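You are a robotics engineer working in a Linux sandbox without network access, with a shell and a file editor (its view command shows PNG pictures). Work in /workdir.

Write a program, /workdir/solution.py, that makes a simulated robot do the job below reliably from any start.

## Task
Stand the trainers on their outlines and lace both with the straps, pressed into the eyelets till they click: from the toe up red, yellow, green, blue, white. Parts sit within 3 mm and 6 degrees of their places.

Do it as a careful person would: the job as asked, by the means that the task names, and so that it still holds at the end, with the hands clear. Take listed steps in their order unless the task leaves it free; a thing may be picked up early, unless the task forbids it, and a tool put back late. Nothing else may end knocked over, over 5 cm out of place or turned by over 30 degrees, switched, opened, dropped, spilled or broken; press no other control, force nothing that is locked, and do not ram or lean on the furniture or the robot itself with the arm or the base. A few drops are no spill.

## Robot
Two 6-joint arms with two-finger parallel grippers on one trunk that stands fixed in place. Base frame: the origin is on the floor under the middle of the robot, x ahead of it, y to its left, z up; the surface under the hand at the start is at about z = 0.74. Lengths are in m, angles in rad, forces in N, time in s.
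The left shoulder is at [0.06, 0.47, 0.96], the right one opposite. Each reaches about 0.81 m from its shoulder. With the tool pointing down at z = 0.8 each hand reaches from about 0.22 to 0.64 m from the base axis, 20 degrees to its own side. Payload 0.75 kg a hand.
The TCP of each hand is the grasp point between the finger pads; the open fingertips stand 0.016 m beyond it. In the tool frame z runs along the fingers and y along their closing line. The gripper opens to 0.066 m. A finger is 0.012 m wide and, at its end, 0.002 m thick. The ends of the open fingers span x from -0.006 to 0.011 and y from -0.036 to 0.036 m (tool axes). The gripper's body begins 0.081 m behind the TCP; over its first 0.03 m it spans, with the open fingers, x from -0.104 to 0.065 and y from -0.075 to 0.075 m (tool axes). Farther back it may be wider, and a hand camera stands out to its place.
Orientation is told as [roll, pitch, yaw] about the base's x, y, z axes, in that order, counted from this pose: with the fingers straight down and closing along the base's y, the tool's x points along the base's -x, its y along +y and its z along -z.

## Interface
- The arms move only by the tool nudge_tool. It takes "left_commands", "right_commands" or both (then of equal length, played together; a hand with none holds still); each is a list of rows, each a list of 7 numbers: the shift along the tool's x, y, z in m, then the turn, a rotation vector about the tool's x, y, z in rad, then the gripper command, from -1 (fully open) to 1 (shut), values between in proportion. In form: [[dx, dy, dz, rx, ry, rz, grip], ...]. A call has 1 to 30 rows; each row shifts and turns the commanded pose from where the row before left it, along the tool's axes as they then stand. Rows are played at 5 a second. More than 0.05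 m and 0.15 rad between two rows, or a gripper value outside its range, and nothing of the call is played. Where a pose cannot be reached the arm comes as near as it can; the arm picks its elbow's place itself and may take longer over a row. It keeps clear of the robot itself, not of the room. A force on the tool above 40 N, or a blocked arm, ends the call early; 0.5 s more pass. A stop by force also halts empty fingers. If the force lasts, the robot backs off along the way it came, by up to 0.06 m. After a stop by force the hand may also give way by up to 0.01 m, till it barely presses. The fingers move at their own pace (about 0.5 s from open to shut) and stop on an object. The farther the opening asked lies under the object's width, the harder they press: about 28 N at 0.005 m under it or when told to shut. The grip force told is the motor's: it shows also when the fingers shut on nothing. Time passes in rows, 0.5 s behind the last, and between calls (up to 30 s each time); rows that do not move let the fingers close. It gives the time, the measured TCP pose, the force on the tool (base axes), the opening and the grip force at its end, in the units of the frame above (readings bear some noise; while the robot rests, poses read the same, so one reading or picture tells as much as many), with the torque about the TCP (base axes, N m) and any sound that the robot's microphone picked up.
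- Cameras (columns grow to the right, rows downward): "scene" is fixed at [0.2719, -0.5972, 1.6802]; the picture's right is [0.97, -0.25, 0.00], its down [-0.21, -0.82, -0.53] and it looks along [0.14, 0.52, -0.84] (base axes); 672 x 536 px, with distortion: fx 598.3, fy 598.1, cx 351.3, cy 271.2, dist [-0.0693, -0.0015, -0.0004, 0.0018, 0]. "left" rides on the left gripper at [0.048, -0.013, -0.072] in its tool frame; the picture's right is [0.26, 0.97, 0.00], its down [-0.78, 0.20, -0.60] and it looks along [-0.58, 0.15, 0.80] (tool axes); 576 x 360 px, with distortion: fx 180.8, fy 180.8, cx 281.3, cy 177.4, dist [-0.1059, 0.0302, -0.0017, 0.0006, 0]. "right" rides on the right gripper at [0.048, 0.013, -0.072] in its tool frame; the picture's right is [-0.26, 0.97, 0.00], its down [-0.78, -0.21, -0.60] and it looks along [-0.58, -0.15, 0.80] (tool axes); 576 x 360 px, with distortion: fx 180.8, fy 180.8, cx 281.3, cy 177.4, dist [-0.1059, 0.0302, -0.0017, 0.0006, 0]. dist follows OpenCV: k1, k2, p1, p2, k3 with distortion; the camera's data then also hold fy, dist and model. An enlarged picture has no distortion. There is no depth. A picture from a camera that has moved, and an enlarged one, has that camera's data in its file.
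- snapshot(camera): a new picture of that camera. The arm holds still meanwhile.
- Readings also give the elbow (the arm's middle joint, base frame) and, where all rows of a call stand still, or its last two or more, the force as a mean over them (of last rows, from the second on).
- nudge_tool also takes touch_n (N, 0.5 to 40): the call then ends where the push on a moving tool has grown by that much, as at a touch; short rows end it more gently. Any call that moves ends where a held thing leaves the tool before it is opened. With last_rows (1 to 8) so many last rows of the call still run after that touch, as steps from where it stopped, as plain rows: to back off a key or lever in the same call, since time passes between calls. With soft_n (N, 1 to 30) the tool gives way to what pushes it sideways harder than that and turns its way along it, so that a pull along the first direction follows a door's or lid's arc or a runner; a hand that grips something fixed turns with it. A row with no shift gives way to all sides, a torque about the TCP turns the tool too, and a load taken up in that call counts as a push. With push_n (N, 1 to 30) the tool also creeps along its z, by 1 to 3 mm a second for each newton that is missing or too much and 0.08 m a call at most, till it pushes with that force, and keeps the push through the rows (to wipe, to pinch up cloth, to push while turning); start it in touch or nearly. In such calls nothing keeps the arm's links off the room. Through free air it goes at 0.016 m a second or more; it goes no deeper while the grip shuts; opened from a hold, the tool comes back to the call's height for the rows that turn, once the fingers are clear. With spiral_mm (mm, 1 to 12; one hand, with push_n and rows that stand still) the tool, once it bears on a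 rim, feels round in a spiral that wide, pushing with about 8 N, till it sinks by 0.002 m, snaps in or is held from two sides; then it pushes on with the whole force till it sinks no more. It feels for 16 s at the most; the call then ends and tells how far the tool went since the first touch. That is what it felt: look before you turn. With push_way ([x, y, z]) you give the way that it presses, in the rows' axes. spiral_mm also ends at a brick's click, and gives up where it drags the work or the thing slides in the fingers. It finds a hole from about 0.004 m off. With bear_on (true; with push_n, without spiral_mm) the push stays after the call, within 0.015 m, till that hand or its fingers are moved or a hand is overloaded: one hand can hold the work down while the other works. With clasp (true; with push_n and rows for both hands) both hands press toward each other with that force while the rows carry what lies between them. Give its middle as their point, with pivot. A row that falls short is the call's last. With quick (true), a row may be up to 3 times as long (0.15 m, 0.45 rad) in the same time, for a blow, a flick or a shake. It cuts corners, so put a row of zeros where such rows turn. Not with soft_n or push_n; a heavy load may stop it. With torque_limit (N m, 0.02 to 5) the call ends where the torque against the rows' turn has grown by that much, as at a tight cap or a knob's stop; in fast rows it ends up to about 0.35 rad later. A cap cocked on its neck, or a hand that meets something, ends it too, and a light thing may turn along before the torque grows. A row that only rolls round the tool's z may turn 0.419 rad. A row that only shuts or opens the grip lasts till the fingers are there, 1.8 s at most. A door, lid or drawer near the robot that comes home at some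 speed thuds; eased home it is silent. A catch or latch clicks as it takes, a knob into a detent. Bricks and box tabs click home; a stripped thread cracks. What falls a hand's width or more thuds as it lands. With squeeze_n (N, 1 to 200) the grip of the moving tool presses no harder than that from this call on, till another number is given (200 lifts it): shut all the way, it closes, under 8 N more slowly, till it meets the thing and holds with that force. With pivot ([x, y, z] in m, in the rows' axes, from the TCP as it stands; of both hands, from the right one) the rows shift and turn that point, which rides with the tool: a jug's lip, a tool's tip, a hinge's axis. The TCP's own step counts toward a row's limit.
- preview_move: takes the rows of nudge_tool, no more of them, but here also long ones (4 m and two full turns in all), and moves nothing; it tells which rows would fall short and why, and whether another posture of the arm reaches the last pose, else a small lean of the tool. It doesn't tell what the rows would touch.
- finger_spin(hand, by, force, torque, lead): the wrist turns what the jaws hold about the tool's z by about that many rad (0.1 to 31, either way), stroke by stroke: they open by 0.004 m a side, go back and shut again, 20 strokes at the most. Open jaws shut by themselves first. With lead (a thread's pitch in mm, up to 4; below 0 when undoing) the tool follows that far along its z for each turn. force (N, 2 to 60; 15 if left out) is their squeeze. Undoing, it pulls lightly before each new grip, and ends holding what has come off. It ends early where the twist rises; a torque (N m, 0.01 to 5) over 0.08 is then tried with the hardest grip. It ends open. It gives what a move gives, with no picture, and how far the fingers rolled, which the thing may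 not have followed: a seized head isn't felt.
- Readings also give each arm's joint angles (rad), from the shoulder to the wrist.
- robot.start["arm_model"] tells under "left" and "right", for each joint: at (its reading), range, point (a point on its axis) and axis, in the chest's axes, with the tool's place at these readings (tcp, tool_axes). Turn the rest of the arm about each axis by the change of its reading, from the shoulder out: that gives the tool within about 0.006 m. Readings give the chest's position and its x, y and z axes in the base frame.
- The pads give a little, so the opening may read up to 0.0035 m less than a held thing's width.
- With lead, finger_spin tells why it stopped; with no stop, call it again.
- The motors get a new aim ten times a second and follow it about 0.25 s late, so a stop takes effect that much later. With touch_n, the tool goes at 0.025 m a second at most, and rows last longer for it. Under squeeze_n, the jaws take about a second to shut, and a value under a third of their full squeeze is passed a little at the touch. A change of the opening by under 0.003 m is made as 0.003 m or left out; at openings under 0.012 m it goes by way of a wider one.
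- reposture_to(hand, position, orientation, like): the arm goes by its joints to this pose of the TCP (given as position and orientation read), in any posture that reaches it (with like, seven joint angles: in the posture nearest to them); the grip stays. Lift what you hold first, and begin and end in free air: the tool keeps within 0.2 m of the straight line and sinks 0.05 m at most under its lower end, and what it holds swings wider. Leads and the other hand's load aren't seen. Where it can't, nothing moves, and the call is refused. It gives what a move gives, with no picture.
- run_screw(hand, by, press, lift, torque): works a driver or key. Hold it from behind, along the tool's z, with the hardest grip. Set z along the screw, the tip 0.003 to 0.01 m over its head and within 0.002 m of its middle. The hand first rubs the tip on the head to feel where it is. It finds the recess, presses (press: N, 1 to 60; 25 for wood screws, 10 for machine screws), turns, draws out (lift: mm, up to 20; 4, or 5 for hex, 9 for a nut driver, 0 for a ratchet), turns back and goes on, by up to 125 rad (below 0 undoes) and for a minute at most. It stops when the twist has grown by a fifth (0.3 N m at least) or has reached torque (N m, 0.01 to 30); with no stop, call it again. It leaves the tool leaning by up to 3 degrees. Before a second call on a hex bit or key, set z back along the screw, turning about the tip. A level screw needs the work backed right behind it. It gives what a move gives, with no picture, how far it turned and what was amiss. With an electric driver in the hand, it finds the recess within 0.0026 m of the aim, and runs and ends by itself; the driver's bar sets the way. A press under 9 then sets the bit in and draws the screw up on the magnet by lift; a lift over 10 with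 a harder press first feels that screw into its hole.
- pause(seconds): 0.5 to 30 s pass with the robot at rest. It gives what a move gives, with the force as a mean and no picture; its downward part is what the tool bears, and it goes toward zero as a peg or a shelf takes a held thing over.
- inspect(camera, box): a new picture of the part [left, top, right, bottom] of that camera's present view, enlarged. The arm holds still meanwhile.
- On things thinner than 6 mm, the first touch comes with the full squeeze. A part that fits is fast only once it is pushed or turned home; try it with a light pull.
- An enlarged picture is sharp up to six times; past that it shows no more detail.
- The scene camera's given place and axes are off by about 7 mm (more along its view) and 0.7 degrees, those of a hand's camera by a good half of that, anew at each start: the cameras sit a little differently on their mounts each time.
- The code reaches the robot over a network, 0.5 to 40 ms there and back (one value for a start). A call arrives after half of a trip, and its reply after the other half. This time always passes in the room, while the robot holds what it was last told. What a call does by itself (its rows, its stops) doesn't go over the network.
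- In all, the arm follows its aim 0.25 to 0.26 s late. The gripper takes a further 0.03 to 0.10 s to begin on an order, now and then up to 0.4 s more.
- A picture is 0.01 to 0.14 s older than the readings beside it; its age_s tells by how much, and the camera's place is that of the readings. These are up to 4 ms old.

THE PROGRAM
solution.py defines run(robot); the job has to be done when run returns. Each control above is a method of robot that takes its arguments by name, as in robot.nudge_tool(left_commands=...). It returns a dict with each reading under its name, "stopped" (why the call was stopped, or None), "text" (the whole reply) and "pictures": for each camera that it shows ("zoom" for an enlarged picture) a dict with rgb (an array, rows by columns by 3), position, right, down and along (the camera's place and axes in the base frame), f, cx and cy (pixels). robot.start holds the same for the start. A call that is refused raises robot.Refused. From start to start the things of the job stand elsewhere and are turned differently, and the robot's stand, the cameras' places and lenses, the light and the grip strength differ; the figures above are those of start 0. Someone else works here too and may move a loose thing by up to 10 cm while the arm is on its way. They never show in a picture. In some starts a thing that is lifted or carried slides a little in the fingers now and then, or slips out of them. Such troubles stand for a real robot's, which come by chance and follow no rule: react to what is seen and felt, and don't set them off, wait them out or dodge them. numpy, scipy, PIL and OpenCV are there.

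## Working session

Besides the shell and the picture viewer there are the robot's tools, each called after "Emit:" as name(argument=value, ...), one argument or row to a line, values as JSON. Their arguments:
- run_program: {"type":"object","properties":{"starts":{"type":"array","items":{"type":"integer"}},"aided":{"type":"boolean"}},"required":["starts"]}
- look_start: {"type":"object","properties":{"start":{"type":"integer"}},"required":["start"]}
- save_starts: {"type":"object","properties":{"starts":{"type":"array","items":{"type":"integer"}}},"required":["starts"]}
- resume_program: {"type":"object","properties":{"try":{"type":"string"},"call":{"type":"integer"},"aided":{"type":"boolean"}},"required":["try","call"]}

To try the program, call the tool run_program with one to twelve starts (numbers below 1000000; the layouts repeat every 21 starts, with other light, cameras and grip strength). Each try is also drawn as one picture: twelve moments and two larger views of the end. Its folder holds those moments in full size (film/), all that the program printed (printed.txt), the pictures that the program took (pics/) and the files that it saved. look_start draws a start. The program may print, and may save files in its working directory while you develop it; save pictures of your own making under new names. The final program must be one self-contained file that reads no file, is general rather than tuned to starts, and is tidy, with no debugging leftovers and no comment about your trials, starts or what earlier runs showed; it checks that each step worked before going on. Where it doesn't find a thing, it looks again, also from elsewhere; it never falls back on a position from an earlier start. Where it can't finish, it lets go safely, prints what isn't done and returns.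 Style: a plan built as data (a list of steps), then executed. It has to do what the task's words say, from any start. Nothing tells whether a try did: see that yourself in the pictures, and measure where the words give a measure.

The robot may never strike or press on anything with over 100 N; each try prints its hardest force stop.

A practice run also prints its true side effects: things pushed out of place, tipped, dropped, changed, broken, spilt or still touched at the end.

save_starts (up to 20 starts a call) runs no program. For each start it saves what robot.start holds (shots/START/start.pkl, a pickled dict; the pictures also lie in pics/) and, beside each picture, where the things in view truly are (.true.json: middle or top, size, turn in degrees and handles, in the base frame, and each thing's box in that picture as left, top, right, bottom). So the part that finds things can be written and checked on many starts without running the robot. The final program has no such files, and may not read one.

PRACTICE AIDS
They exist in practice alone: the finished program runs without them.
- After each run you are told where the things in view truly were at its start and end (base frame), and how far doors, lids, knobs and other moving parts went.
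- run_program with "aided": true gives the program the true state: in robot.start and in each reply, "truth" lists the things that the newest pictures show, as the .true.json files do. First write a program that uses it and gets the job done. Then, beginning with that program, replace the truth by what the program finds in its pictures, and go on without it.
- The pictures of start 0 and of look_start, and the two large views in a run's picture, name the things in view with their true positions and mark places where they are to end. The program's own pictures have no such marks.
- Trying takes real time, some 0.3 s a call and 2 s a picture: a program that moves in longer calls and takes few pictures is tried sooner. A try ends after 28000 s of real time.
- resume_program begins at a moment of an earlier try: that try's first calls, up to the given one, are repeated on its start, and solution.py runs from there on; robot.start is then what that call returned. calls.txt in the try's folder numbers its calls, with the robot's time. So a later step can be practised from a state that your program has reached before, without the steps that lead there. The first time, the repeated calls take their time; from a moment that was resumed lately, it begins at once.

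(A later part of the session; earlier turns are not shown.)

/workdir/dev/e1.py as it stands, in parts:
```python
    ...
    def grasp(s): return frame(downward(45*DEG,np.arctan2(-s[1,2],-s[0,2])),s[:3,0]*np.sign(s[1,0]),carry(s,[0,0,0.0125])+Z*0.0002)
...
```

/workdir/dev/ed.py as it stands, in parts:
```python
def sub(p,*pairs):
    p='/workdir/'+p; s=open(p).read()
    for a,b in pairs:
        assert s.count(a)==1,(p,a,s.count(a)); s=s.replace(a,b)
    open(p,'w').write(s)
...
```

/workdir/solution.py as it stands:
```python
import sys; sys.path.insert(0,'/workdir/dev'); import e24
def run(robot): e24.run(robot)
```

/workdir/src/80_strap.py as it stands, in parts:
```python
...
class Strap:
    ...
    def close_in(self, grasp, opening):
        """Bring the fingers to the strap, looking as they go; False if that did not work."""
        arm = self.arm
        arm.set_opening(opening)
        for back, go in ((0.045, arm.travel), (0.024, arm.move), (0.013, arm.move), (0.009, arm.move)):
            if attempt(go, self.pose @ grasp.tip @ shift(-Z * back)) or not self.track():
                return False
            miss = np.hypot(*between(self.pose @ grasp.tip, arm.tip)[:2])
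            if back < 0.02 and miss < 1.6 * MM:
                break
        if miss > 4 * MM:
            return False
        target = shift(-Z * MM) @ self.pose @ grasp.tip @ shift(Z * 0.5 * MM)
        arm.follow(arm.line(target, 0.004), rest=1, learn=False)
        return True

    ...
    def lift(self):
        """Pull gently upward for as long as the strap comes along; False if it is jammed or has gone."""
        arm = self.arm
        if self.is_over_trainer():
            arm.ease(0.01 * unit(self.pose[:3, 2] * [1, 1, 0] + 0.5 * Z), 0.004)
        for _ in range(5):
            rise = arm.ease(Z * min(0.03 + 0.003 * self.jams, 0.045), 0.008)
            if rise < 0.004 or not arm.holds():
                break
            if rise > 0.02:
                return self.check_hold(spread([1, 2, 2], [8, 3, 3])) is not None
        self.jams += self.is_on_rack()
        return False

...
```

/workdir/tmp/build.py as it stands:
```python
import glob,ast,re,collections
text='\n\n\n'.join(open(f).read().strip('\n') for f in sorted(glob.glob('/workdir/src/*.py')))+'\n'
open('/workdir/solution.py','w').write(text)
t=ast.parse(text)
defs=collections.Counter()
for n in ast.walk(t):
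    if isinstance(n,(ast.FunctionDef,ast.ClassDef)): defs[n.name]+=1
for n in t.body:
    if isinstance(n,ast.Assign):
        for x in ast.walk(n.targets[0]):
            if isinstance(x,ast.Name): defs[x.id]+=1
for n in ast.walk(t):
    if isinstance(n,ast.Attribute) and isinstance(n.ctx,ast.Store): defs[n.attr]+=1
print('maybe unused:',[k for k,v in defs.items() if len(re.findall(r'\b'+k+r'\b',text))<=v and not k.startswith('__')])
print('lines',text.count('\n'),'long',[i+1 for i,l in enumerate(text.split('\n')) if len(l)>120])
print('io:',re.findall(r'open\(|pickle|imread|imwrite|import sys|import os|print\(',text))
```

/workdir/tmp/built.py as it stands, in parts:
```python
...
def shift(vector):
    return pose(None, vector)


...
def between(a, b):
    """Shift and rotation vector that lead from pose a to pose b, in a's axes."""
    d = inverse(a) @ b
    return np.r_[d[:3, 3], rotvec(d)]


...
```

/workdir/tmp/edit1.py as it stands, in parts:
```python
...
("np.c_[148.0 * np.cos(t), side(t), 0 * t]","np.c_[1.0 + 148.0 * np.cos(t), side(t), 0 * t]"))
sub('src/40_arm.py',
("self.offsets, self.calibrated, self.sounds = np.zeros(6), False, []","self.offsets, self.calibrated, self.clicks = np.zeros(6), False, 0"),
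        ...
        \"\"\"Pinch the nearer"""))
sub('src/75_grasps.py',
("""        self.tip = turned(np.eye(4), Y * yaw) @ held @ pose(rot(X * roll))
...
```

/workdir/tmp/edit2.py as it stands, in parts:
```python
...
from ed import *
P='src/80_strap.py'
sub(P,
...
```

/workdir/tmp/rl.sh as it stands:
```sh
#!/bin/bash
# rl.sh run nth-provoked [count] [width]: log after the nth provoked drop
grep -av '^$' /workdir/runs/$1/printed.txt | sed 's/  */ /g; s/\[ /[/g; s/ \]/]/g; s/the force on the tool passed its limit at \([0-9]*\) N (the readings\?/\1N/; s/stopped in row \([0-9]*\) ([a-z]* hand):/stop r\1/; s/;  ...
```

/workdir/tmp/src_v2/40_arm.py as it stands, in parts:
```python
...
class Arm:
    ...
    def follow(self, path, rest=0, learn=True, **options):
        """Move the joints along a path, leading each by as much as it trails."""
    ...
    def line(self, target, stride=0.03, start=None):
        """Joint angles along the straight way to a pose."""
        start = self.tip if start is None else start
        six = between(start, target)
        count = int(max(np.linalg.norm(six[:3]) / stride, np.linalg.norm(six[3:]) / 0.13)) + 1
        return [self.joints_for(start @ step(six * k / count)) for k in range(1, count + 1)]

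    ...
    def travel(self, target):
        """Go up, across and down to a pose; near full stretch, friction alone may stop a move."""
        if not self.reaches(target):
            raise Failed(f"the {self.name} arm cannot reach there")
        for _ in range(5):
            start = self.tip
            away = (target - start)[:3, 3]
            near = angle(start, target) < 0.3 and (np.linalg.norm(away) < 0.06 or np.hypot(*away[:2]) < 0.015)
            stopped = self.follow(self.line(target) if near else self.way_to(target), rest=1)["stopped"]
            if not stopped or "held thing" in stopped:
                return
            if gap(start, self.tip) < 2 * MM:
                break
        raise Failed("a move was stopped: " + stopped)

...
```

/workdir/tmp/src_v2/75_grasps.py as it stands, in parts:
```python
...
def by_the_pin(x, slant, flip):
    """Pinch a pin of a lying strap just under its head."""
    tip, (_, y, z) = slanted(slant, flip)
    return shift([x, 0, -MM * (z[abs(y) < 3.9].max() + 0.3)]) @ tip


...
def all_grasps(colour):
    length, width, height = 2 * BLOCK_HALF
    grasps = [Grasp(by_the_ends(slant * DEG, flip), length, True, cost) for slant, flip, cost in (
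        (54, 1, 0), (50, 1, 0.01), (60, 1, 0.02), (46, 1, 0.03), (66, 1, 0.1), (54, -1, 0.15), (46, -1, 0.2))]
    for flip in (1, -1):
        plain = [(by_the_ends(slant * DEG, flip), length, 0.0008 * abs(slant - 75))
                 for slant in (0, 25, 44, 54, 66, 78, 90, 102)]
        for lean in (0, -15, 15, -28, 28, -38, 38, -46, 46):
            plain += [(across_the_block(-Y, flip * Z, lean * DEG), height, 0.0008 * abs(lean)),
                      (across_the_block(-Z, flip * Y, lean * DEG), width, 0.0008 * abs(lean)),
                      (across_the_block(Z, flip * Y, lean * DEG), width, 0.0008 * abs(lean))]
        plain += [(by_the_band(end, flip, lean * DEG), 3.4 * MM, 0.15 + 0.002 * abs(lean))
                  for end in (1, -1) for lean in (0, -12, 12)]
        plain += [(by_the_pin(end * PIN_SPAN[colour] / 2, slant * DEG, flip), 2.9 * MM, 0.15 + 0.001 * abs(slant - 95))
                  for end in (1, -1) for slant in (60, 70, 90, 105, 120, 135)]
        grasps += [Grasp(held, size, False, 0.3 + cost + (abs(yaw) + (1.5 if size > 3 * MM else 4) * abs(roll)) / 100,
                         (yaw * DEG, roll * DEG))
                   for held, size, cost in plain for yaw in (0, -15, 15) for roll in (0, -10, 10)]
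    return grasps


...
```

```bash
cd /workdir; python3 - <<'E'
import glob,re,numpy as np,collections
rows=[]
for f in sorted(sum((glob.glob(f'runs/{r}_*/printed.txt') for r in ('075','076','077','078','079','085','096')),[])):
    L=[re.sub(' +',' ',l.strip()) for l in open(f,errors='ignore') if l.strip()]
    for i,l in enumerate(L):
        if l.startswith('grasp '):
            k=i+1
            while k<len(L) and ' pinch ' not in L[k] and not L[k].startswith('grasp') and 'shove' not in L[k]: k+=1
            if k>=len(L) or ' pinch ' not in L[k]: continue
            tr=float(l.split('trouble ')[1].split()[0]); ok='True' in L[k]
            z=[float(re.findall(r'-?\d+\.\d*',x.split('[')[1])[2]) for x in L[i:k] if ' track True' in x]
            stops=[int(m) for x in L[i:k] for m in re.findall(r'limit at (\d+) N',x)]
            rows.append((f[5:8],tr,ok,z,stops))
for lo,hi in ((0,.3),(.3,.7),(.7,1.5),(1.5,3),(3,5),(5,10),(10,99)):
    R=[r for r in rows if lo<=r[1]<hi]; print(lo,hi,len(R),'ok',sum(r[2] for r in R),'main',[(r[2]) for r in R if r[0]<'080'].count(True),'/',sum(r[0]<'080' for r in R),'stops',sum(len(r[4]) for r in R),max([0]+sum((r[4] for r in R),[])))
for j,b in enumerate((45,24,13,9)):
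    v=np.array([-r[3][j]-b for r in rows if r[2] and len(r[3])>j]); print(b,len(v),np.percentile(v,[1,50,95,99,100]).round(1))
print([ (r[0],r[3],r[4]) for r in rows if r[2] and r[4]])
E
```

```text
0 0.3 564 ok 436 main 184 / 200 stops 17 40
0.3 0.7 35 ok 5 main 5 / 7 stops 10 65
0.7 1.5 24 ok 2 main 2 / 3 stops 7 60
1.5 3 36 ok 10 main 8 / 22 stops 3 40
3 5 33 ok 2 main 2 / 4 stops 7 40
5 10 24 ok 1 main 1 / 4 stops 9 40
10 99 21 ok 1 main 1 / 1 stops 34 72
45 457 [-7.7  0.2  5.1  8.  12. ]
24 457 [-4.2  0.   2.4  5.5  7.5]
13 457 [-3.2  0.1  3.4  5.7 17.7]
9 191 [-2.1  0.   3.3  6.3  7.8]
[('075', [-57.0, -22.2, -12.0, -8.2], [40]), ('075', [-46.6, -24.1, -13.1], [40]), ('075', [-45.2, -24.5, -12.8, -9.7], [40]), ('075', [-43.5, -25.7, -13.4], [40]), ('075', [-45.1, -22.3, -13.8, -9.4], [40]), ('075', [-46.1, -24.4, -13.7, -9.5], [40]), ('075', [-44.9, -24.4, -11.9], [40]), ('085', [-49.4, -23.3, -12.0, -8.4], [40]), ('096', [-45.2, -25.2, -12.8, -9.7], [40]), ('096', [-46.7, -24.1, -13.4], [40]), ('096', [-44.0, -26.9, -12.8, -10.2], [40]), ('096', [-46.5, -23.3, -12.5, -7.4], [40]), ('096', [-48.4, -25.2, -12.1], [40])]
```

```bash
cd /workdir; python3 - <<'E'
import sys; sys.path.insert(0,'dev')
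from ed import *
sub('src/80_strap.py',('''            miss = np.hypot(*between(self.pose @ grasp.tip, arm.tip)[:2])
            if back < 0.02 and miss < 1.6 * MM:
''','''            off = between(self.pose @ grasp.tip @ shift(-Z * back), arm.tip)
            miss, blocked = np.hypot(*off[:2]), off[2] < -0.015
            if blocked:
                return False
            if back < 0.02 and miss < 1.6 * MM:
'''))
sub('src/40_arm.py',('''        for _ in range(5):
            start = self.tip
            away''','''        for stride in (0.03, 0.008, 0.008, 0.008, 0.008):
            start = self.tip
            away'''),('self.follow(self.line(target) if near else','self.follow(self.line(target, stride) if near else'))
sub('src/75_grasps.py',('for slant in (60, 70, 90, 105, 120, 135)]','for slant in (60, 70, 90, 105, 120, 135, 155, 180)]'),('"""Pinch a pin of a lying strap just under its head."""','"""Pinch a pin of a fallen strap just under its head."""'))
E
tmp/rl.sh 096_start1020 2 400 115 | grep -a "grasp \|track\|pinch\|lift\|confirm True" | sed -n 11,42p; tmp/rl.sh 096_start58 6 400 115 | grep -a "grasp \|track\|pinch\|lift\|confirm True" | sed -n 1,24p
```

```text
257s track True sup 0.91/201 [6.3 1.2 -45.7] [-0. -1.1 0.2]
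258s track True sup 0.93/200 [-1.6 1.7 -23.2] [-0.2 -0.3 0.2]
259s track True sup 0.95/137 [2.9 2. -16.3] [0.9 -0.4 0.7]
260s track True sup 0.95/124 [3.2 -0. -12.8] [-0.8 0.9 -0.6]
263s pinch False w0.0
272s confirm True sup 0.85/134 [0.484 -0.032 0.763] yaw-32 up[0.55 0.59 0.59]
 grasp S-band slant87 lean-12 flip-1 askew20 trouble 0.01 kerb -2.3 jams 0
277s track False sup 0.10/16 [-2.9 -3. -50.8] [0.5 -0.2 -0.]
277s pinch False w13.0
281s confirm True sup 0.84/134 [0.483 -0.032 0.763] yaw-32 up[0.55 0.59 0.59]
 grasp S-ends slant78 lean0 flip1 askew15 trouble 0.30 kerb -6.9 jams 0
286s track True sup 0.63/151 [-4.6 5.6 -50.8] [-0.8 -0.1 -0.5]
287s track True sup 0.67/160 [-11.9 8.1 -40.1] [-0.4 -2.5 -0.3]
288s track True sup 0.73/171 [-16.1 10.2 -32.7] [-0.9 -3.4 -0.2]
290s track True sup 0.79/186 [-18.1 12.5 -27.7] [0.2 -2.7 -0.3]
290s pinch False w25.8
292s confirm True sup 0.83/130 [0.483 -0.031 0.763] yaw-32 up[0.55 0.59 0.59]
 grasp S-hgt slant90 lean-15 flip1 askew20 trouble 0.37 kerb -7.1 jams 0
298s track True sup 0.94/178 [0. -5.6 -34.7] [1.7 -0.5 0.8]
299s track True sup 0.96/207 [3.3 1. -26.5] [-0.4 0.2 0.1]
300s track True sup 0.96/198 [5.8 6.4 -18.9] [-0.9 0. -0.1]
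301s track True sup 0.97/192 [6.8 6.6 -17.] [-1.2 0.5 0.5]
301s pinch False w20.7
306s confirm True sup 0.81/128 [0.483 -0.032 0.763] yaw-32 up[0.55 0.6 0.58]
 grasp S-ends slant78 lean0 flip-1 askew15 trouble 0.47 kerb -7.0 jams 0
315s track True sup 0.83/206 [12.2 -3.3 -51.5] [0.1 -0.3 -0.2]
316s track True sup 0.82/115 [20.8 -9.4 -44.6] [0.5 2.8 -0.8]
318s track True sup 0.77/84 [25.8 -15.1 -41.8] [1.4 4.7 -1.7]
320s track True sup 0.83/104 [21.1 -9.9 -33.8] [2.2 4.4 -1.3]
320s pinch False w25.8
327s confirm True sup 0.82/130 [0.484 -0.032 0.763] yaw-32 up[0.55 0.59 0.58]
 grasp S-hgt slant90 lean-15 flip-1 askew15 trouble 0.55 kerb -5.2 jams 0
628s confirm True sup 0.73/127 [0.493 -0.026 0.767] yaw-32 up[-0.53 -0.85 -0.]
 grasp S-ends slant78 lean0 flip-1 askew10 trouble 1.76 kerb -6.4 jams 0
631s track False sup 0.36/106 [-1.7 -3.9 -47.1] [0.4 -0.2 -0.5]
631s pinch False w26.0
633s confirm True sup 0.89/144 [0.494 -0.027 0.767] yaw155 up[-0.49 -0.53 -0.69]
 grasp S-pin slant120 lean0 flip-1 askew22 trouble 0.41 kerb -21.7 jams 0
636s track True sup 0.73/227 [0.2 -1.7 -45.2] [0.7 0. -0.]
638s track True sup 0.58/175 [3.6 -1.4 -23.] [0.3 -0.7 0.5]
638s track True sup 0.64/194 [2.4 -1.2 -12.6] [-0.3 0.7 -0.4]
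640s track True sup 0.74/226 [0.9 -3.4 -12.8] [-2.4 -2.6 0.8]
642s pinch False w0.0
648s confirm True sup 0.86/133 [0.492 -0.027 0.768] yaw151 up[-0.3 -0.44 -0.85]
 grasp S-pin slant135 lean0 flip1 askew15 trouble 0.63 kerb -15.9 jams 0
654s track True sup 0.62/152 [3.6 0.2 -45.1] [-0.3 0.7 0.]
656s track True sup 0.65/140 [-1.2 2.7 -24.4] [-0.4 -0. 0.1]
656s track True sup 0.62/120 [-0.2 -0.6 -12.7] [-0.5 -0.6 -0.4]
659s pinch False w0.0
668s confirm True sup 0.85/135 [0.492 -0.027 0.768] yaw151 up[-0.3 -0.44 -0.85]
 grasp S-pin slant135 lean0 flip-1 askew0 trouble 0.74 kerb -16.5 jams 0
671s track True sup 0.91/252 [-0.6 -0.1 -45.8] [-0.2 -0.9 -0.3]
672s track True sup 0.90/248 [-1.3 -1.7 -24.4] [0.2 -0.2 0.2]
673s track True sup 0.92/255 [0.5 -0.8 -13.1] [-0. 0.3 -0.3]
675s pinch False w0.0
680s confirm True sup 0.89/140 [0.491 -0.027 0.768] yaw152 up[-0.26 -0.47 -0.84]
```

```bash
cd /workdir; python3 tmp/build.py; cp solution.py tmp/solution_v3.py; rm -rf tmp/src_v3; cp -r src tmp/src_v3; python3 -c "
import time; t=time.time(); import solution; print('import s',time.time()-t, len(solution.GRASPS['red']))"; rm -rf __pycache__
cat > tmp/chk.py <<'E'
import sys,glob,os
for d in sorted(glob.glob(f'/workdir/runs/{sys.argv[1]}_*')):
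    print(d.split('/')[-1], open(d+'/printed.txt').read().strip()[:300].replace('\n',' | '), sorted(os.listdir(d))[:8] if len(sys.argv)>2 else '')
E
```

```text
maybe unused: []
lines 2178 long []
io: ['print(', 'print(', 'print(']
import s 0.62223219871521 1033
```

Emit:
run_program(
  starts=[1026,1027,1028,1029,1030,1031,1032,1033,1034,1035],
)

```text
start 1026: the program ran to its end; ended at 1128 s after 1011 calls; force stops 12, the hardest at 41 N; side effects: none; picture: runs/097_start1026/film.png
truly, at the start (base frame, m): washed left trainer middle [0.568, -0.238, 0.801], turned 92.0 degrees; washed right trainer middle [0.594, 0.177, 0.801], turned 96.0 degrees; red lace strap middle [0.279, -0.251, 0.744], turned -65.0 degrees; yellow lace strap middle [0.696, -0.338, 0.744], turned 18.0 degrees; green lace strap middle [0.377, -0.248, 0.744], turned -79.0 degrees; blue lace strap middle [0.445, -0.361, 0.758], turned -108.0 degrees; white lace strap middle [0.295, -0.332, 0.744], turned 142.0 degrees; yellow lace strap middle [0.47, 0.304, 0.758], turned 76.0 degrees; green lace strap middle [0.616, 0.422, 0.744], turned -57.0 degrees; blue lace strap middle [0.301, 0.287, 0.744], turned -145.0 degrees; white lace strap middle [0.274, 0.208, 0.744], turned -27.0 degrees; tongue of the washed left trainer middle [0.57, -0.24, 0.828], turned to -0.0 degrees (shut 0.0, open 50.0); cartridge cap middle [0.6, -0.457, 0.753], turned -90.0 degrees; pleated air filter middle [0.435, -0.53, 0.75], turned -90.0 degrees; filter grille middle [0.518, -0.53, 0.747], turned -90.0 degrees; shoe nozzle middle [0.613, -0.534, 0.774], turned -110.0 degrees
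truly, at the end (base frame, m): washed left trainer middle [0.56, -0.098, 0.813], turned 89.0 degrees; washed right trainer middle [0.558, 0.038, 0.813], turned 91.0 degrees; red lace strap middle [0.526, -0.099, 0.836], turned 88.0 degrees; yellow lace strap middle [0.542, -0.099, 0.845], turned 88.0 degrees; green lace strap middle [0.558, -0.1, 0.854], turned 89.0 degrees; blue lace strap middle [0.574, -0.1, 0.863], turned 89.0 degrees; white lace strap middle [0.59, -0.1, 0.87], turned 88.0 degrees; red lace strap middle [0.524, 0.039, 0.836], turned 91.0 degrees; yellow lace strap middle [0.54, 0.04, 0.845], turned 91.0 degrees; green lace strap middle [0.556, 0.04, 0.854], turned 91.0 degrees; blue lace strap middle [0.572, 0.041, 0.863], turned 91.0 degrees; white lace strap middle [0.588, 0.041, 0.87], turned 91.0 degrees
truly, parts that move: tongue of the washed left trainer turns from 0 (shut) to 50 (open) degrees: -0 at the start, -0 to -0 on the way, -0 at the end; tongue of the washed right trainer turns from 0 (shut) to 50 (open) degrees: -0 at the start, -0 to -0 on the way, -0 at the end
Both trainers stand on their outlines and are laced.

start 1027: the program ran to its end; ended at 941 s after 891 calls; force stops 6, the hardest at 43 N; side effects: none; picture: runs/097_start1027/film.png
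truly, at the start (base frame, m): washed left trainer middle [0.577, -0.237, 0.801], turned 90.0 degrees; washed right trainer middle [0.564, 0.175, 0.801], turned 89.0 degrees; red lace strap middle [0.757, -0.349, 0.744], turned -101.0 degrees; yellow lace strap middle [0.678, -0.364, 0.744], turned 156.0 degrees; green lace strap middle [0.377, -0.278, 0.744], turned -83.0 degrees; blue lace strap middle [0.281, -0.353, 0.744], turned 84.0 degrees; white lace strap middle [0.262, -0.231, 0.744], turned 78.0 degrees; red lace strap middle [0.652, 0.376, 0.744], turned 99.0 degrees; yellow lace strap middle [0.353, 0.249, 0.744], turned -51.0 degrees; green lace strap middle [0.605, 0.303, 0.757], turned -90.0 degrees; blue lace strap middle [0.333, 0.348, 0.744], turned -79.0 degrees; white lace strap middle [0.562, 0.367, 0.744], turned 165.0 degrees; tongue of the washed right trainer middle [0.566, 0.176, 0.828], turned to -0.0 degrees (shut 0.0, open 50.0); tongue of the washed left trainer middle [0.579, -0.239, 0.828], turned to -0.0 degrees (shut 0.0, open 50.0); pleated air filter middle [0.435, -0.53, 0.75], turned -90.0 degrees; cartridge cap middle [0.6, -0.457, 0.753], turned -90.0 degrees
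truly, at the end (base frame, m): washed left trainer middle [0.559, -0.098, 0.813], turned 90.0 degrees; washed right trainer middle [0.558, 0.038, 0.813], turned 91.0 degrees; red lace strap middle [0.525, -0.099, 0.836], turned 90.0 degrees; yellow lace strap middle [0.541, -0.1, 0.845], turned 88.0 degrees; green lace strap middle [0.557, -0.1, 0.854], turned -91.0 degrees; blue lace strap middle [0.573, -0.1, 0.863], turned 90.0 degrees; white lace strap middle [0.589, -0.1, 0.87], turned 90.0 degrees; red lace strap middle [0.524, 0.039, 0.836], turned -89.0 degrees; yellow lace strap middle [0.54, 0.04, 0.845], turned 92.0 degrees; green lace strap middle [0.556, 0.04, 0.854], turned -89.0 degrees; blue lace strap middle [0.572, 0.04, 0.863], turned 91.0 degrees; white lace strap middle [0.588, 0.041, 0.87], turned 91.0 degrees
truly, parts that move: tongue of the washed right trainer turns from 0 (shut) to 50 (open) degrees: -0 at the start, -0 to -0 on the way, -0 at the end; tongue of the washed left trainer turns from 0 (shut) to 50 (open) degrees: -0 at the start, -0 to -0 on the way, -0 at the end
Both trainers stand on their outlines and are laced.

start 1028: the program ran to its end; ended at 879 s after 853 calls; force stops 3, the hardest at 40 N; side effects: none; picture: runs/097_start1028/film.png
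truly, at the start (base frame, m): washed left trainer middle [0.591, -0.228, 0.801], turned 94.0 degrees; washed right trainer middle [0.583, 0.171, 0.801], turned 85.0 degrees; red lace strap middle [0.697, -0.35, 0.744], turned 147.0 degrees; yellow lace strap middle [0.605, -0.363, 0.757], turned -90.0 degrees; green lace strap middle [0.323, -0.294, 0.744], turned 176.0 degrees; blue lace strap middle [0.395, -0.405, 0.744], turned 104.0 degrees; white lace strap middle [0.485, -0.363, 0.757], turned -90.0 degrees; red lace strap middle [0.299, 0.051, 0.744], turned -20.0 degrees; yellow lace strap middle [0.253, 0.181, 0.744], turned 11.0 degrees; green lace strap middle [0.738, 0.296, 0.744], turned 117.0 degrees; blue lace strap middle [0.63, 0.384, 0.744], turned -112.0 degrees; white lace strap middle [0.517, 0.357, 0.744], turned 7.0 degrees; tongue of the washed left trainer middle [0.593, -0.23, 0.828], turned to -0.0 degrees (shut 0.0, open 50.0); tongue of the washed right trainer middle [0.585, 0.172, 0.828], turned to -0.0 degrees (shut 0.0, open 50.0); pleated air filter middle [0.435, -0.53, 0.75], turned -90.0 degrees; cartridge cap middle [0.6, -0.457, 0.753], turned -90.0 degrees
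truly, at the end (base frame, m): washed left trainer middle [0.561, -0.096, 0.813], turned 90.0 degrees; washed right trainer middle [0.558, 0.039, 0.813], turned 90.0 degrees; red lace strap middle [0.527, -0.097, 0.836], turned -91.0 degrees; yellow lace strap middle [0.543, -0.098, 0.845], turned -91.0 degrees; green lace strap middle [0.559, -0.098, 0.854], turned 89.0 degrees; blue lace strap middle [0.575, -0.098, 0.863], turned 90.0 degrees; white lace strap middle [0.591, -0.098, 0.87], turned -90.0 degrees; red lace strap middle [0.524, 0.04, 0.836], turned 91.0 degrees; yellow lace strap middle [0.54, 0.041, 0.845], turned 92.0 degrees; green lace strap middle [0.556, 0.041, 0.854], turned 90.0 degrees; blue lace strap middle [0.572, 0.041, 0.863], turned 91.0 degrees; white lace strap middle [0.588, 0.041, 0.87], turned 91.0 degrees
truly, parts that move: tongue of the washed left trainer turns from 0 (shut) to 50 (open) degrees: -0 at the start, -0 to -0 on the way, -0 at the end; tongue of the washed right trainer turns from 0 (shut) to 50 (open) degrees: -0 at the start, -0 to -0 on the way, -0 at the end
Both trainers stand on their outlines and are laced.

start 1029: the program ran to its end; ended at 717 s after 715 calls; force stops 2, the hardest at 40 N; side effects: none; picture: runs/097_start1029/film.png
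truly, at the start (base frame, m): washed left trainer middle [0.566, -0.241, 0.801], turned 89.0 degrees; washed right trainer middle [0.59, 0.174, 0.801], turned 87.0 degrees; red lace strap middle [0.525, -0.363, 0.757], turned -90.0 degrees; yellow lace strap middle [0.605, -0.363, 0.757], turned -90.0 degrees; green lace strap middle [0.697, -0.355, 0.744], turned -44.0 degrees; blue lace strap middle [0.339, -0.15, 0.744], turned -175.0 degrees; white lace strap middle [0.356, -0.347, 0.744], turned 43.0 degrees; red lace strap middle [0.286, 0.176, 0.744], turned -124.0 degrees; yellow lace strap middle [0.735, 0.288, 0.744], turned 64.0 degrees; green lace strap middle [0.307, 0.299, 0.744], turned -9.0 degrees; blue lace strap middle [0.485, 0.303, 0.757], turned -90.0 degrees; white lace strap middle [0.386, 0.144, 0.744], turned -74.0 degrees; tongue of the washed left trainer middle [0.568, -0.243, 0.828], turned to -0.0 degrees (shut 0.0, open 50.0); tongue of the washed right trainer middle [0.592, 0.175, 0.828], turned to -0.0 degrees (shut 0.0, open 50.0); cartridge cap middle [0.6, -0.457, 0.753], turned -90.0 degrees; pleated air filter middle [0.435, -0.53, 0.75], turned -90.0 degrees
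truly, at the end (base frame, m): washed left trainer middle [0.561, -0.1, 0.813], turned 90.0 degrees; washed right trainer middle [0.558, 0.038, 0.813], turned 91.0 degrees; red lace strap middle [0.527, -0.101, 0.836], turned -91.0 degrees; yellow lace strap middle [0.543, -0.102, 0.845], turned -90.0 degrees; green lace strap middle [0.559, -0.102, 0.854], turned 90.0 degrees; blue lace strap middle [0.575, -0.102, 0.863], turned 90.0 degrees; white lace strap middle [0.591, -0.102, 0.87], turned 91.0 degrees; red lace strap middle [0.524, 0.039, 0.836], turned 92.0 degrees; yellow lace strap middle [0.54, 0.04, 0.845], turned 92.0 degrees; green lace strap middle [0.556, 0.04, 0.854], turned 92.0 degrees; blue lace strap middle [0.572, 0.04, 0.863], turned -89.0 degrees; white lace strap middle [0.588, 0.041, 0.87], turned 90.0 degrees
truly, parts that move: tongue of the washed left trainer turns from 0 (shut) to 50 (open) degrees: -0 at the start, -0 to -0 on the way, -0 at the end; tongue of the washed right trainer turns from 0 (shut) to 50 (open) degrees: -0 at the start, -0 to -0 on the way, -0 at the end
Both trainers stand on their outlines and are laced.

start 1030: the program ran to its end; ended at 766 s after 703 calls; force stops 1, the hardest at 40 N; side effects: none; picture: runs/097_start1030/film.png
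truly, at the start (base frame, m): washed left trainer middle [0.539, -0.234, 0.801], turned 87.0 degrees; washed right trainer middle [0.557, 0.178, 0.801], turned 85.0 degrees; red lace strap middle [0.388, -0.376, 0.744], turned 69.0 degrees; yellow lace strap middle [0.7, -0.358, 0.744], turned -69.0 degrees; green lace strap middle [0.445, -0.363, 0.757], turned -90.0 degrees; blue lace strap middle [0.315, -0.248, 0.744], turned -134.0 degrees; white lace strap middle [0.355, -0.094, 0.744], turned 69.0 degrees; red lace strap middle [0.35, 0.267, 0.744], turned -56.0 degrees; yellow lace strap middle [0.332, 0.149, 0.744], turned -149.0 degrees; green lace strap middle [0.509, 0.356, 0.744], turned -2.0 degrees; blue lace strap middle [0.631, 0.4, 0.744], turned 39.0 degrees; white lace strap middle [0.663, 0.298, 0.744], turned -22.0 degrees; tongue of the washed right trainer middle [0.559, 0.179, 0.828], turned to -0.0 degrees (shut 0.0, open 50.0); tongue of the washed left trainer middle [0.541, -0.236, 0.828], turned to -0.0 degrees (shut 0.0, open 50.0); blue foam bottle middle [0.53, 0.415, 0.793], turned -90.0 degrees; green foam bottle middle [0.53, 0.505, 0.793], turned -90.0 degrees
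truly, at the end (base frame, m): washed left trainer middle [0.559, -0.098, 0.813], turned 90.0 degrees; washed right trainer middle [0.558, 0.039, 0.813], turned 90.0 degrees; red lace strap middle [0.525, -0.099, 0.836], turned 89.0 degrees; yellow lace strap middle [0.541, -0.1, 0.845], turned 89.0 degrees; green lace strap middle [0.557, -0.1, 0.854], turned -91.0 degrees; blue lace strap middle [0.573, -0.1, 0.863], turned 89.0 degrees; white lace strap middle [0.589, -0.1, 0.87], turned 90.0 degrees; red lace strap middle [0.524, 0.041, 0.836], turned 91.0 degrees; yellow lace strap middle [0.54, 0.041, 0.845], turned 91.0 degrees; green lace strap middle [0.556, 0.041, 0.854], turned 90.0 degrees; blue lace strap middle [0.572, 0.041, 0.863], turned 91.0 degrees; white lace strap middle [0.588, 0.041, 0.87], turned 91.0 degrees
truly, parts that move: tongue of the washed right trainer turns from 0 (shut) to 50 (open) degrees: -0 at the start, -0 to -0 on the way, -0 at the end; tongue of the washed left trainer turns from 0 (shut) to 50 (open) degrees: -0 at the start, -0 to -0 on the way, -0 at the end
Both trainers stand on their outlines and are laced.

start 1031: the program ran to its end; ended at 663 s after 633 calls; force stops 1, the hardest at 40 N; side effects: none; picture: runs/097_start1031/film.png
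truly, at the start (base frame, m): washed left trainer middle [0.563, -0.229, 0.801], turned 88.0 degrees; washed right trainer middle [0.571, 0.183, 0.801], turned 86.0 degrees; red lace strap middle [0.525, -0.363, 0.757], turned -90.0 degrees; yellow lace strap middle [0.305, -0.323, 0.744], turned 94.0 degrees; green lace strap middle [0.332, -0.224, 0.744], turned 4.0 degrees; blue lace strap middle [0.409, -0.352, 0.744], turned -72.0 degrees; white lace strap middle [0.33, -0.103, 0.744], turned -147.0 degrees; yellow lace strap middle [0.355, 0.176, 0.744], turned 80.0 degrees; green lace strap middle [0.3, 0.144, 0.744], turned 111.0 degrees; blue lace strap middle [0.621, 0.392, 0.744], turned 143.0 degrees; white lace strap middle [0.274, 0.024, 0.744], turned -78.0 degrees; tongue of the washed left trainer middle [0.564, -0.231, 0.828], turned to -0.0 degrees (shut 0.0, open 50.0); tongue of the washed right trainer middle [0.573, 0.184, 0.828], turned to -0.0 degrees (shut 0.0, open 50.0); pleated air filter middle [0.435, -0.53, 0.75], turned -90.0 degrees; filter grille middle [0.518, -0.53, 0.747], turned -90.0 degrees; cartridge cap middle [0.6, -0.457, 0.753], turned -90.0 degrees
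truly, at the end (base frame, m): washed left trainer middle [0.558, -0.098, 0.813], turned 89.0 degrees; washed right trainer middle [0.558, 0.038, 0.813], turned 90.0 degrees; red lace strap middle [0.524, -0.098, 0.836], turned -92.0 degrees; yellow lace strap middle [0.54, -0.099, 0.845], turned 88.0 degrees; green lace strap middle [0.556, -0.1, 0.854], turned 88.0 degrees; blue lace strap middle [0.572, -0.1, 0.863], turned 89.0 degrees; white lace strap middle [0.588, -0.1, 0.87], turned 88.0 degrees; red lace strap middle [0.524, 0.039, 0.836], turned 90.0 degrees; yellow lace strap middle [0.54, 0.04, 0.845], turned 91.0 degrees; green lace strap middle [0.556, 0.04, 0.854], turned 90.0 degrees; blue lace strap middle [0.572, 0.04, 0.863], turned 91.0 degrees; white lace strap middle [0.588, 0.04, 0.87], turned 90.0 degrees
truly, parts that move: tongue of the washed left trainer turns from 0 (shut) to 50 (open) degrees: -0 at the start, -0 to -0 on the way, -0 at the end; tongue of the washed right trainer turns from 0 (shut) to 50 (open) degrees: -0 at the start, -0 to -0 on the way, -0 at the end
Both trainers stand on their outlines and are laced.

start 1032: the program ran to its end; ended at 850 s after 768 calls; force stops 2, the hardest at 40 N; side effects: none; picture: runs/097_start1032/film.png
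truly, at the start (base frame, m): washed left trainer middle [0.524, -0.239, 0.801], turned 90.0 degrees; washed right trainer middle [0.557, 0.175, 0.801], turned 89.0 degrees; red lace strap middle [0.525, -0.363, 0.757], turned -90.0 degrees; yellow lace strap middle [0.605, -0.363, 0.757], turned -90.0 degrees; green lace strap middle [0.445, -0.363, 0.757], turned -90.0 degrees; blue lace strap middle [0.754, -0.291, 0.744], turned -87.0 degrees; white lace strap middle [0.354, -0.347, 0.744], turned 105.0 degrees; red lace strap middle [0.669, 0.289, 0.744], turned 88.0 degrees; yellow lace strap middle [0.394, 0.285, 0.744], turned 110.0 degrees; green lace strap middle [0.605, 0.303, 0.757], turned -90.0 degrees; blue lace strap middle [0.323, 0.226, 0.744], turned -124.0 degrees; white lace strap middle [0.632, 0.399, 0.744], turned 156.0 degrees; tongue of the washed left trainer middle [0.525, -0.241, 0.828], turned to -0.0 degrees (shut 0.0, open 50.0); pleated air filter middle [0.435, -0.53, 0.75], turned -90.0 degrees; filter grille middle [0.518, -0.53, 0.747], turned -90.0 degrees; cartridge cap middle [0.6, -0.457, 0.753], turned -90.0 degrees
truly, at the end (base frame, m): washed left trainer middle [0.558, -0.097, 0.813], turned 89.0 degrees; washed right trainer middle [0.558, 0.037, 0.813], turned 91.0 degrees; red lace strap middle [0.524, -0.098, 0.836], turned -92.0 degrees; yellow lace strap middle [0.54, -0.099, 0.845], turned 87.0 degrees; green lace strap middle [0.556, -0.099, 0.854], turned -92.0 degrees; blue lace strap middle [0.572, -0.099, 0.863], turned 90.0 degrees; white lace strap middle [0.588, -0.1, 0.87], turned 88.0 degrees; red lace strap middle [0.524, 0.039, 0.836], turned 90.0 degrees; yellow lace strap middle [0.54,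 0.039, 0.845], turned 91.0 degrees; green lace strap middle [0.556, 0.04, 0.854], turned -89.0 degrees; blue lace strap middle [0.572, 0.04, 0.863], turned 91.0 degrees; white lace strap middle [0.588, 0.04, 0.87], turned 91.0 degrees
truly, parts that move: tongue of the washed left trainer turns from 0 (shut) to 50 (open) degrees: -0 at the start, -0 to -0 on the way, -0 at the end; tongue of the washed right trainer turns from 0 (shut) to 50 (open) degrees: -0 at the start, -0 to -0 on the way, -0 at the end
Both trainers stand on their outlines and are laced.

start 1033: the program ran to its end; ended at 822 s after 761 calls; force stops 1, the hardest at 40 N; side effects: none; picture: runs/097_start1033/film.png
truly, at the start (base frame, m): washed left trainer middle [0.56, -0.246, 0.801], turned 90.0 degrees; washed right trainer middle [0.573, 0.188, 0.801], turned 93.0 degrees; red lace strap middle [0.428, -0.386, 0.757], turned -22.0 degrees; yellow lace strap middle [0.283, -0.165, 0.744], turned 78.0 degrees; green lace strap middle [0.283, -0.275, 0.744], turned 24.0 degrees; blue lace strap middle [0.723, -0.373, 0.744], turned 47.0 degrees; white lace strap middle [0.41, -0.334, 0.744], turned 51.0 degrees; red lace strap middle [0.339, 0.174, 0.744], turned 175.0 degrees; yellow lace strap middle [0.363, 0.299, 0.744], turned 125.0 degrees; green lace strap middle [0.605, 0.303, 0.757], turned -90.0 degrees; white lace strap middle [0.621, 0.402, 0.744], turned -100.0 degrees; tongue of the washed left trainer middle [0.562, -0.248, 0.828], turned to -0.0 degrees (shut 0.0, open 50.0); tongue of the washed right trainer middle [0.575, 0.189, 0.828], turned to -0.0 degrees (shut 0.0, open 50.0)
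truly, at the end (base frame, m): washed left trainer middle [0.559, -0.097, 0.813], turned 89.0 degrees; washed right trainer middle [0.558, 0.039, 0.813], turned 91.0 degrees; red lace strap middle [0.525, -0.098, 0.836], turned 88.0 degrees; yellow lace strap middle [0.541, -0.099, 0.845], turned 88.0 degrees; green lace strap middle [0.557, -0.099, 0.854], turned 89.0 degrees; blue lace strap middle [0.573, -0.1, 0.863], turned 89.0 degrees; white lace strap middle [0.589, -0.1, 0.87], turned 89.0 degrees; red lace strap middle [0.524, 0.04, 0.836], turned 90.0 degrees; yellow lace strap middle [0.54, 0.04, 0.845], turned 91.0 degrees; green lace strap middle [0.556, 0.041, 0.854], turned 91.0 degrees; blue lace strap middle [0.572, 0.041, 0.863], turned 91.0 degrees; white lace strap middle [0.588, 0.041, 0.87], turned 91.0 degrees
truly, parts that move: tongue of the washed left trainer turns from 0 (shut) to 50 (open) degrees: -0 at the start, -0 to -0 on the way, -0 at the end; tongue of the washed right trainer turns from 0 (shut) to 50 (open) degrees: -0 at the start, -0 to -0 on the way, -0 at the end
Both trainers stand on their outlines and are laced.

start 1034: the program ran to its end; ended at 821 s after 768 calls; force stops 10, the hardest at 40 N; side effects: none; picture: runs/097_start1034/film.png
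truly, at the start (base frame, m): washed left trainer middle [0.592, -0.227, 0.801], turned 90.0 degrees; washed right trainer middle [0.588, 0.183, 0.801], turned 90.0 degrees; red lace strap middle [0.68, -0.34, 0.744], turned -115.0 degrees; yellow lace strap middle [0.605, -0.363, 0.757], turned -90.0 degrees; green lace strap middle [0.385, -0.236, 0.744], turned -45.0 degrees; blue lace strap middle [0.512, -0.359, 0.758], turned -96.0 degrees; white lace strap middle [0.485, -0.363, 0.757], turned -90.0 degrees; red lace strap middle [0.666, 0.317, 0.744], turned -172.0 degrees; yellow lace strap middle [0.388, 0.356, 0.744], turned -154.0 degrees; green lace strap middle [0.623, 0.379, 0.744], turned -180.0 degrees; blue lace strap middle [0.352, 0.25, 0.744], turned 124.0 degrees; white lace strap middle [0.525, 0.303, 0.757], turned -90.0 degrees; tongue of the washed left trainer middle [0.593, -0.229, 0.828], turned to -0.0 degrees (shut 0.0, open 50.0); tongue of the washed right trainer middle [0.59, 0.184, 0.828], turned to -0.0 degrees (shut 0.0, open 50.0); pleated air filter middle [0.435, -0.53, 0.75], turned -90.0 degrees; cartridge cap middle [0.6, -0.457, 0.753], turned -90.0 degrees
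truly, at the end (base frame, m): washed left trainer middle [0.558, -0.097, 0.813], turned 90.0 degrees; washed right trainer middle [0.558, 0.036, 0.813], turned 90.0 degrees; red lace strap middle [0.524, -0.098, 0.836], turned 89.0 degrees; yellow lace strap middle [0.54, -0.099, 0.845], turned -91.0 degrees; green lace strap middle [0.556, -0.099, 0.854], turned 90.0 degrees; blue lace strap middle [0.572, -0.099, 0.863], turned -90.0 degrees; white lace strap middle [0.588, -0.099, 0.87], turned -91.0 degrees; red lace strap middle [0.524, 0.038, 0.836], turned 90.0 degrees; yellow lace strap middle [0.54, 0.038, 0.845], turned 90.0 degrees; green lace strap middle [0.556, 0.038, 0.854], turned 91.0 degrees; blue lace strap middle [0.572, 0.038, 0.863], turned 90.0 degrees; white lace strap middle [0.588, 0.038, 0.87], turned 91.0 degrees
truly, parts that move: tongue of the washed left trainer turns from 0 (shut) to 50 (open) degrees: -0 at the start, -0 to -0 on the way, -0 at the end; tongue of the washed right trainer turns from 0 (shut) to 50 (open) degrees: -0 at the start, -0 to -0 on the way, -0 at the end
Both trainers stand on their outlines and are laced.

start 1035: the program ran to its end; ended at 705 s after 650 calls; force stops 0; side effects: none; picture: runs/097_start1035/film.png
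truly, at the start (base frame, m): washed left trainer middle [0.581, -0.248, 0.801], turned 91.0 degrees; washed right trainer middle [0.581, 0.178, 0.801], turned 85.0 degrees; red lace strap middle [0.258, -0.124, 0.744], turned -132.0 degrees; yellow lace strap middle [0.74, -0.356, 0.744], turned -152.0 degrees; green lace strap middle [0.285, -0.295, 0.744], turned -39.0 degrees; blue lace strap middle [0.378, -0.326, 0.744], turned 70.0 degrees; white lace strap middle [0.346, -0.167, 0.744], turned -174.0 degrees; red lace strap middle [0.282, 0.237, 0.744], turned 53.0 degrees; yellow lace strap middle [0.366, 0.117, 0.744], turned 78.0 degrees; green lace strap middle [0.608, 0.417, 0.744], turned -16.0 degrees; blue lace strap middle [0.485, 0.303, 0.757], turned -90.0 degrees; white lace strap middle [0.525, 0.303, 0.757], turned -90.0 degrees; tongue of the washed right trainer middle [0.583, 0.179, 0.828], turned to -0.0 degrees (shut 0.0, open 50.0); tongue of the washed left trainer middle [0.583, -0.25, 0.828], turned to -0.0 degrees (shut 0.0, open 50.0); blue foam bottle middle [0.53, 0.415, 0.793], turned -90.0 degrees
truly, at the end (base frame, m): washed left trainer middle [0.56, -0.097, 0.813], turned 89.0 degrees; washed right trainer middle [0.558, 0.037, 0.813], turned 90.0 degrees; red lace strap middle [0.526, -0.098, 0.836], turned 87.0 degrees; yellow lace strap middle [0.542, -0.099, 0.845], turned 88.0 degrees; green lace strap middle [0.558, -0.099, 0.854], turned 88.0 degrees; blue lace strap middle [0.574, -0.099, 0.863], turned 89.0 degrees; white lace strap middle [0.59, -0.1, 0.87], turned 87.0 degrees; red lace strap middle [0.524, 0.038, 0.836], turned 90.0 degrees; yellow lace strap middle [0.54, 0.039, 0.845], turned 90.0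 degrees; green lace strap middle [0.556, 0.039, 0.854], turned 90.0 degrees; blue lace strap middle [0.572, 0.039, 0.863], turned -91.0 degrees; white lace strap middle [0.588, 0.039, 0.87], turned 90.0 degrees
truly, parts that move: tongue of the washed right trainer turns from 0 (shut) to 50 (open) degrees: -0 at the start, -0 to -0 on the way, -0 at the end; tongue of the washed left trainer turns from 0 (shut) to 50 (open) degrees: -0 at the start, -0 to -0 on the way, -0 at the end
Both trainers stand on their outlines and are laced.
```

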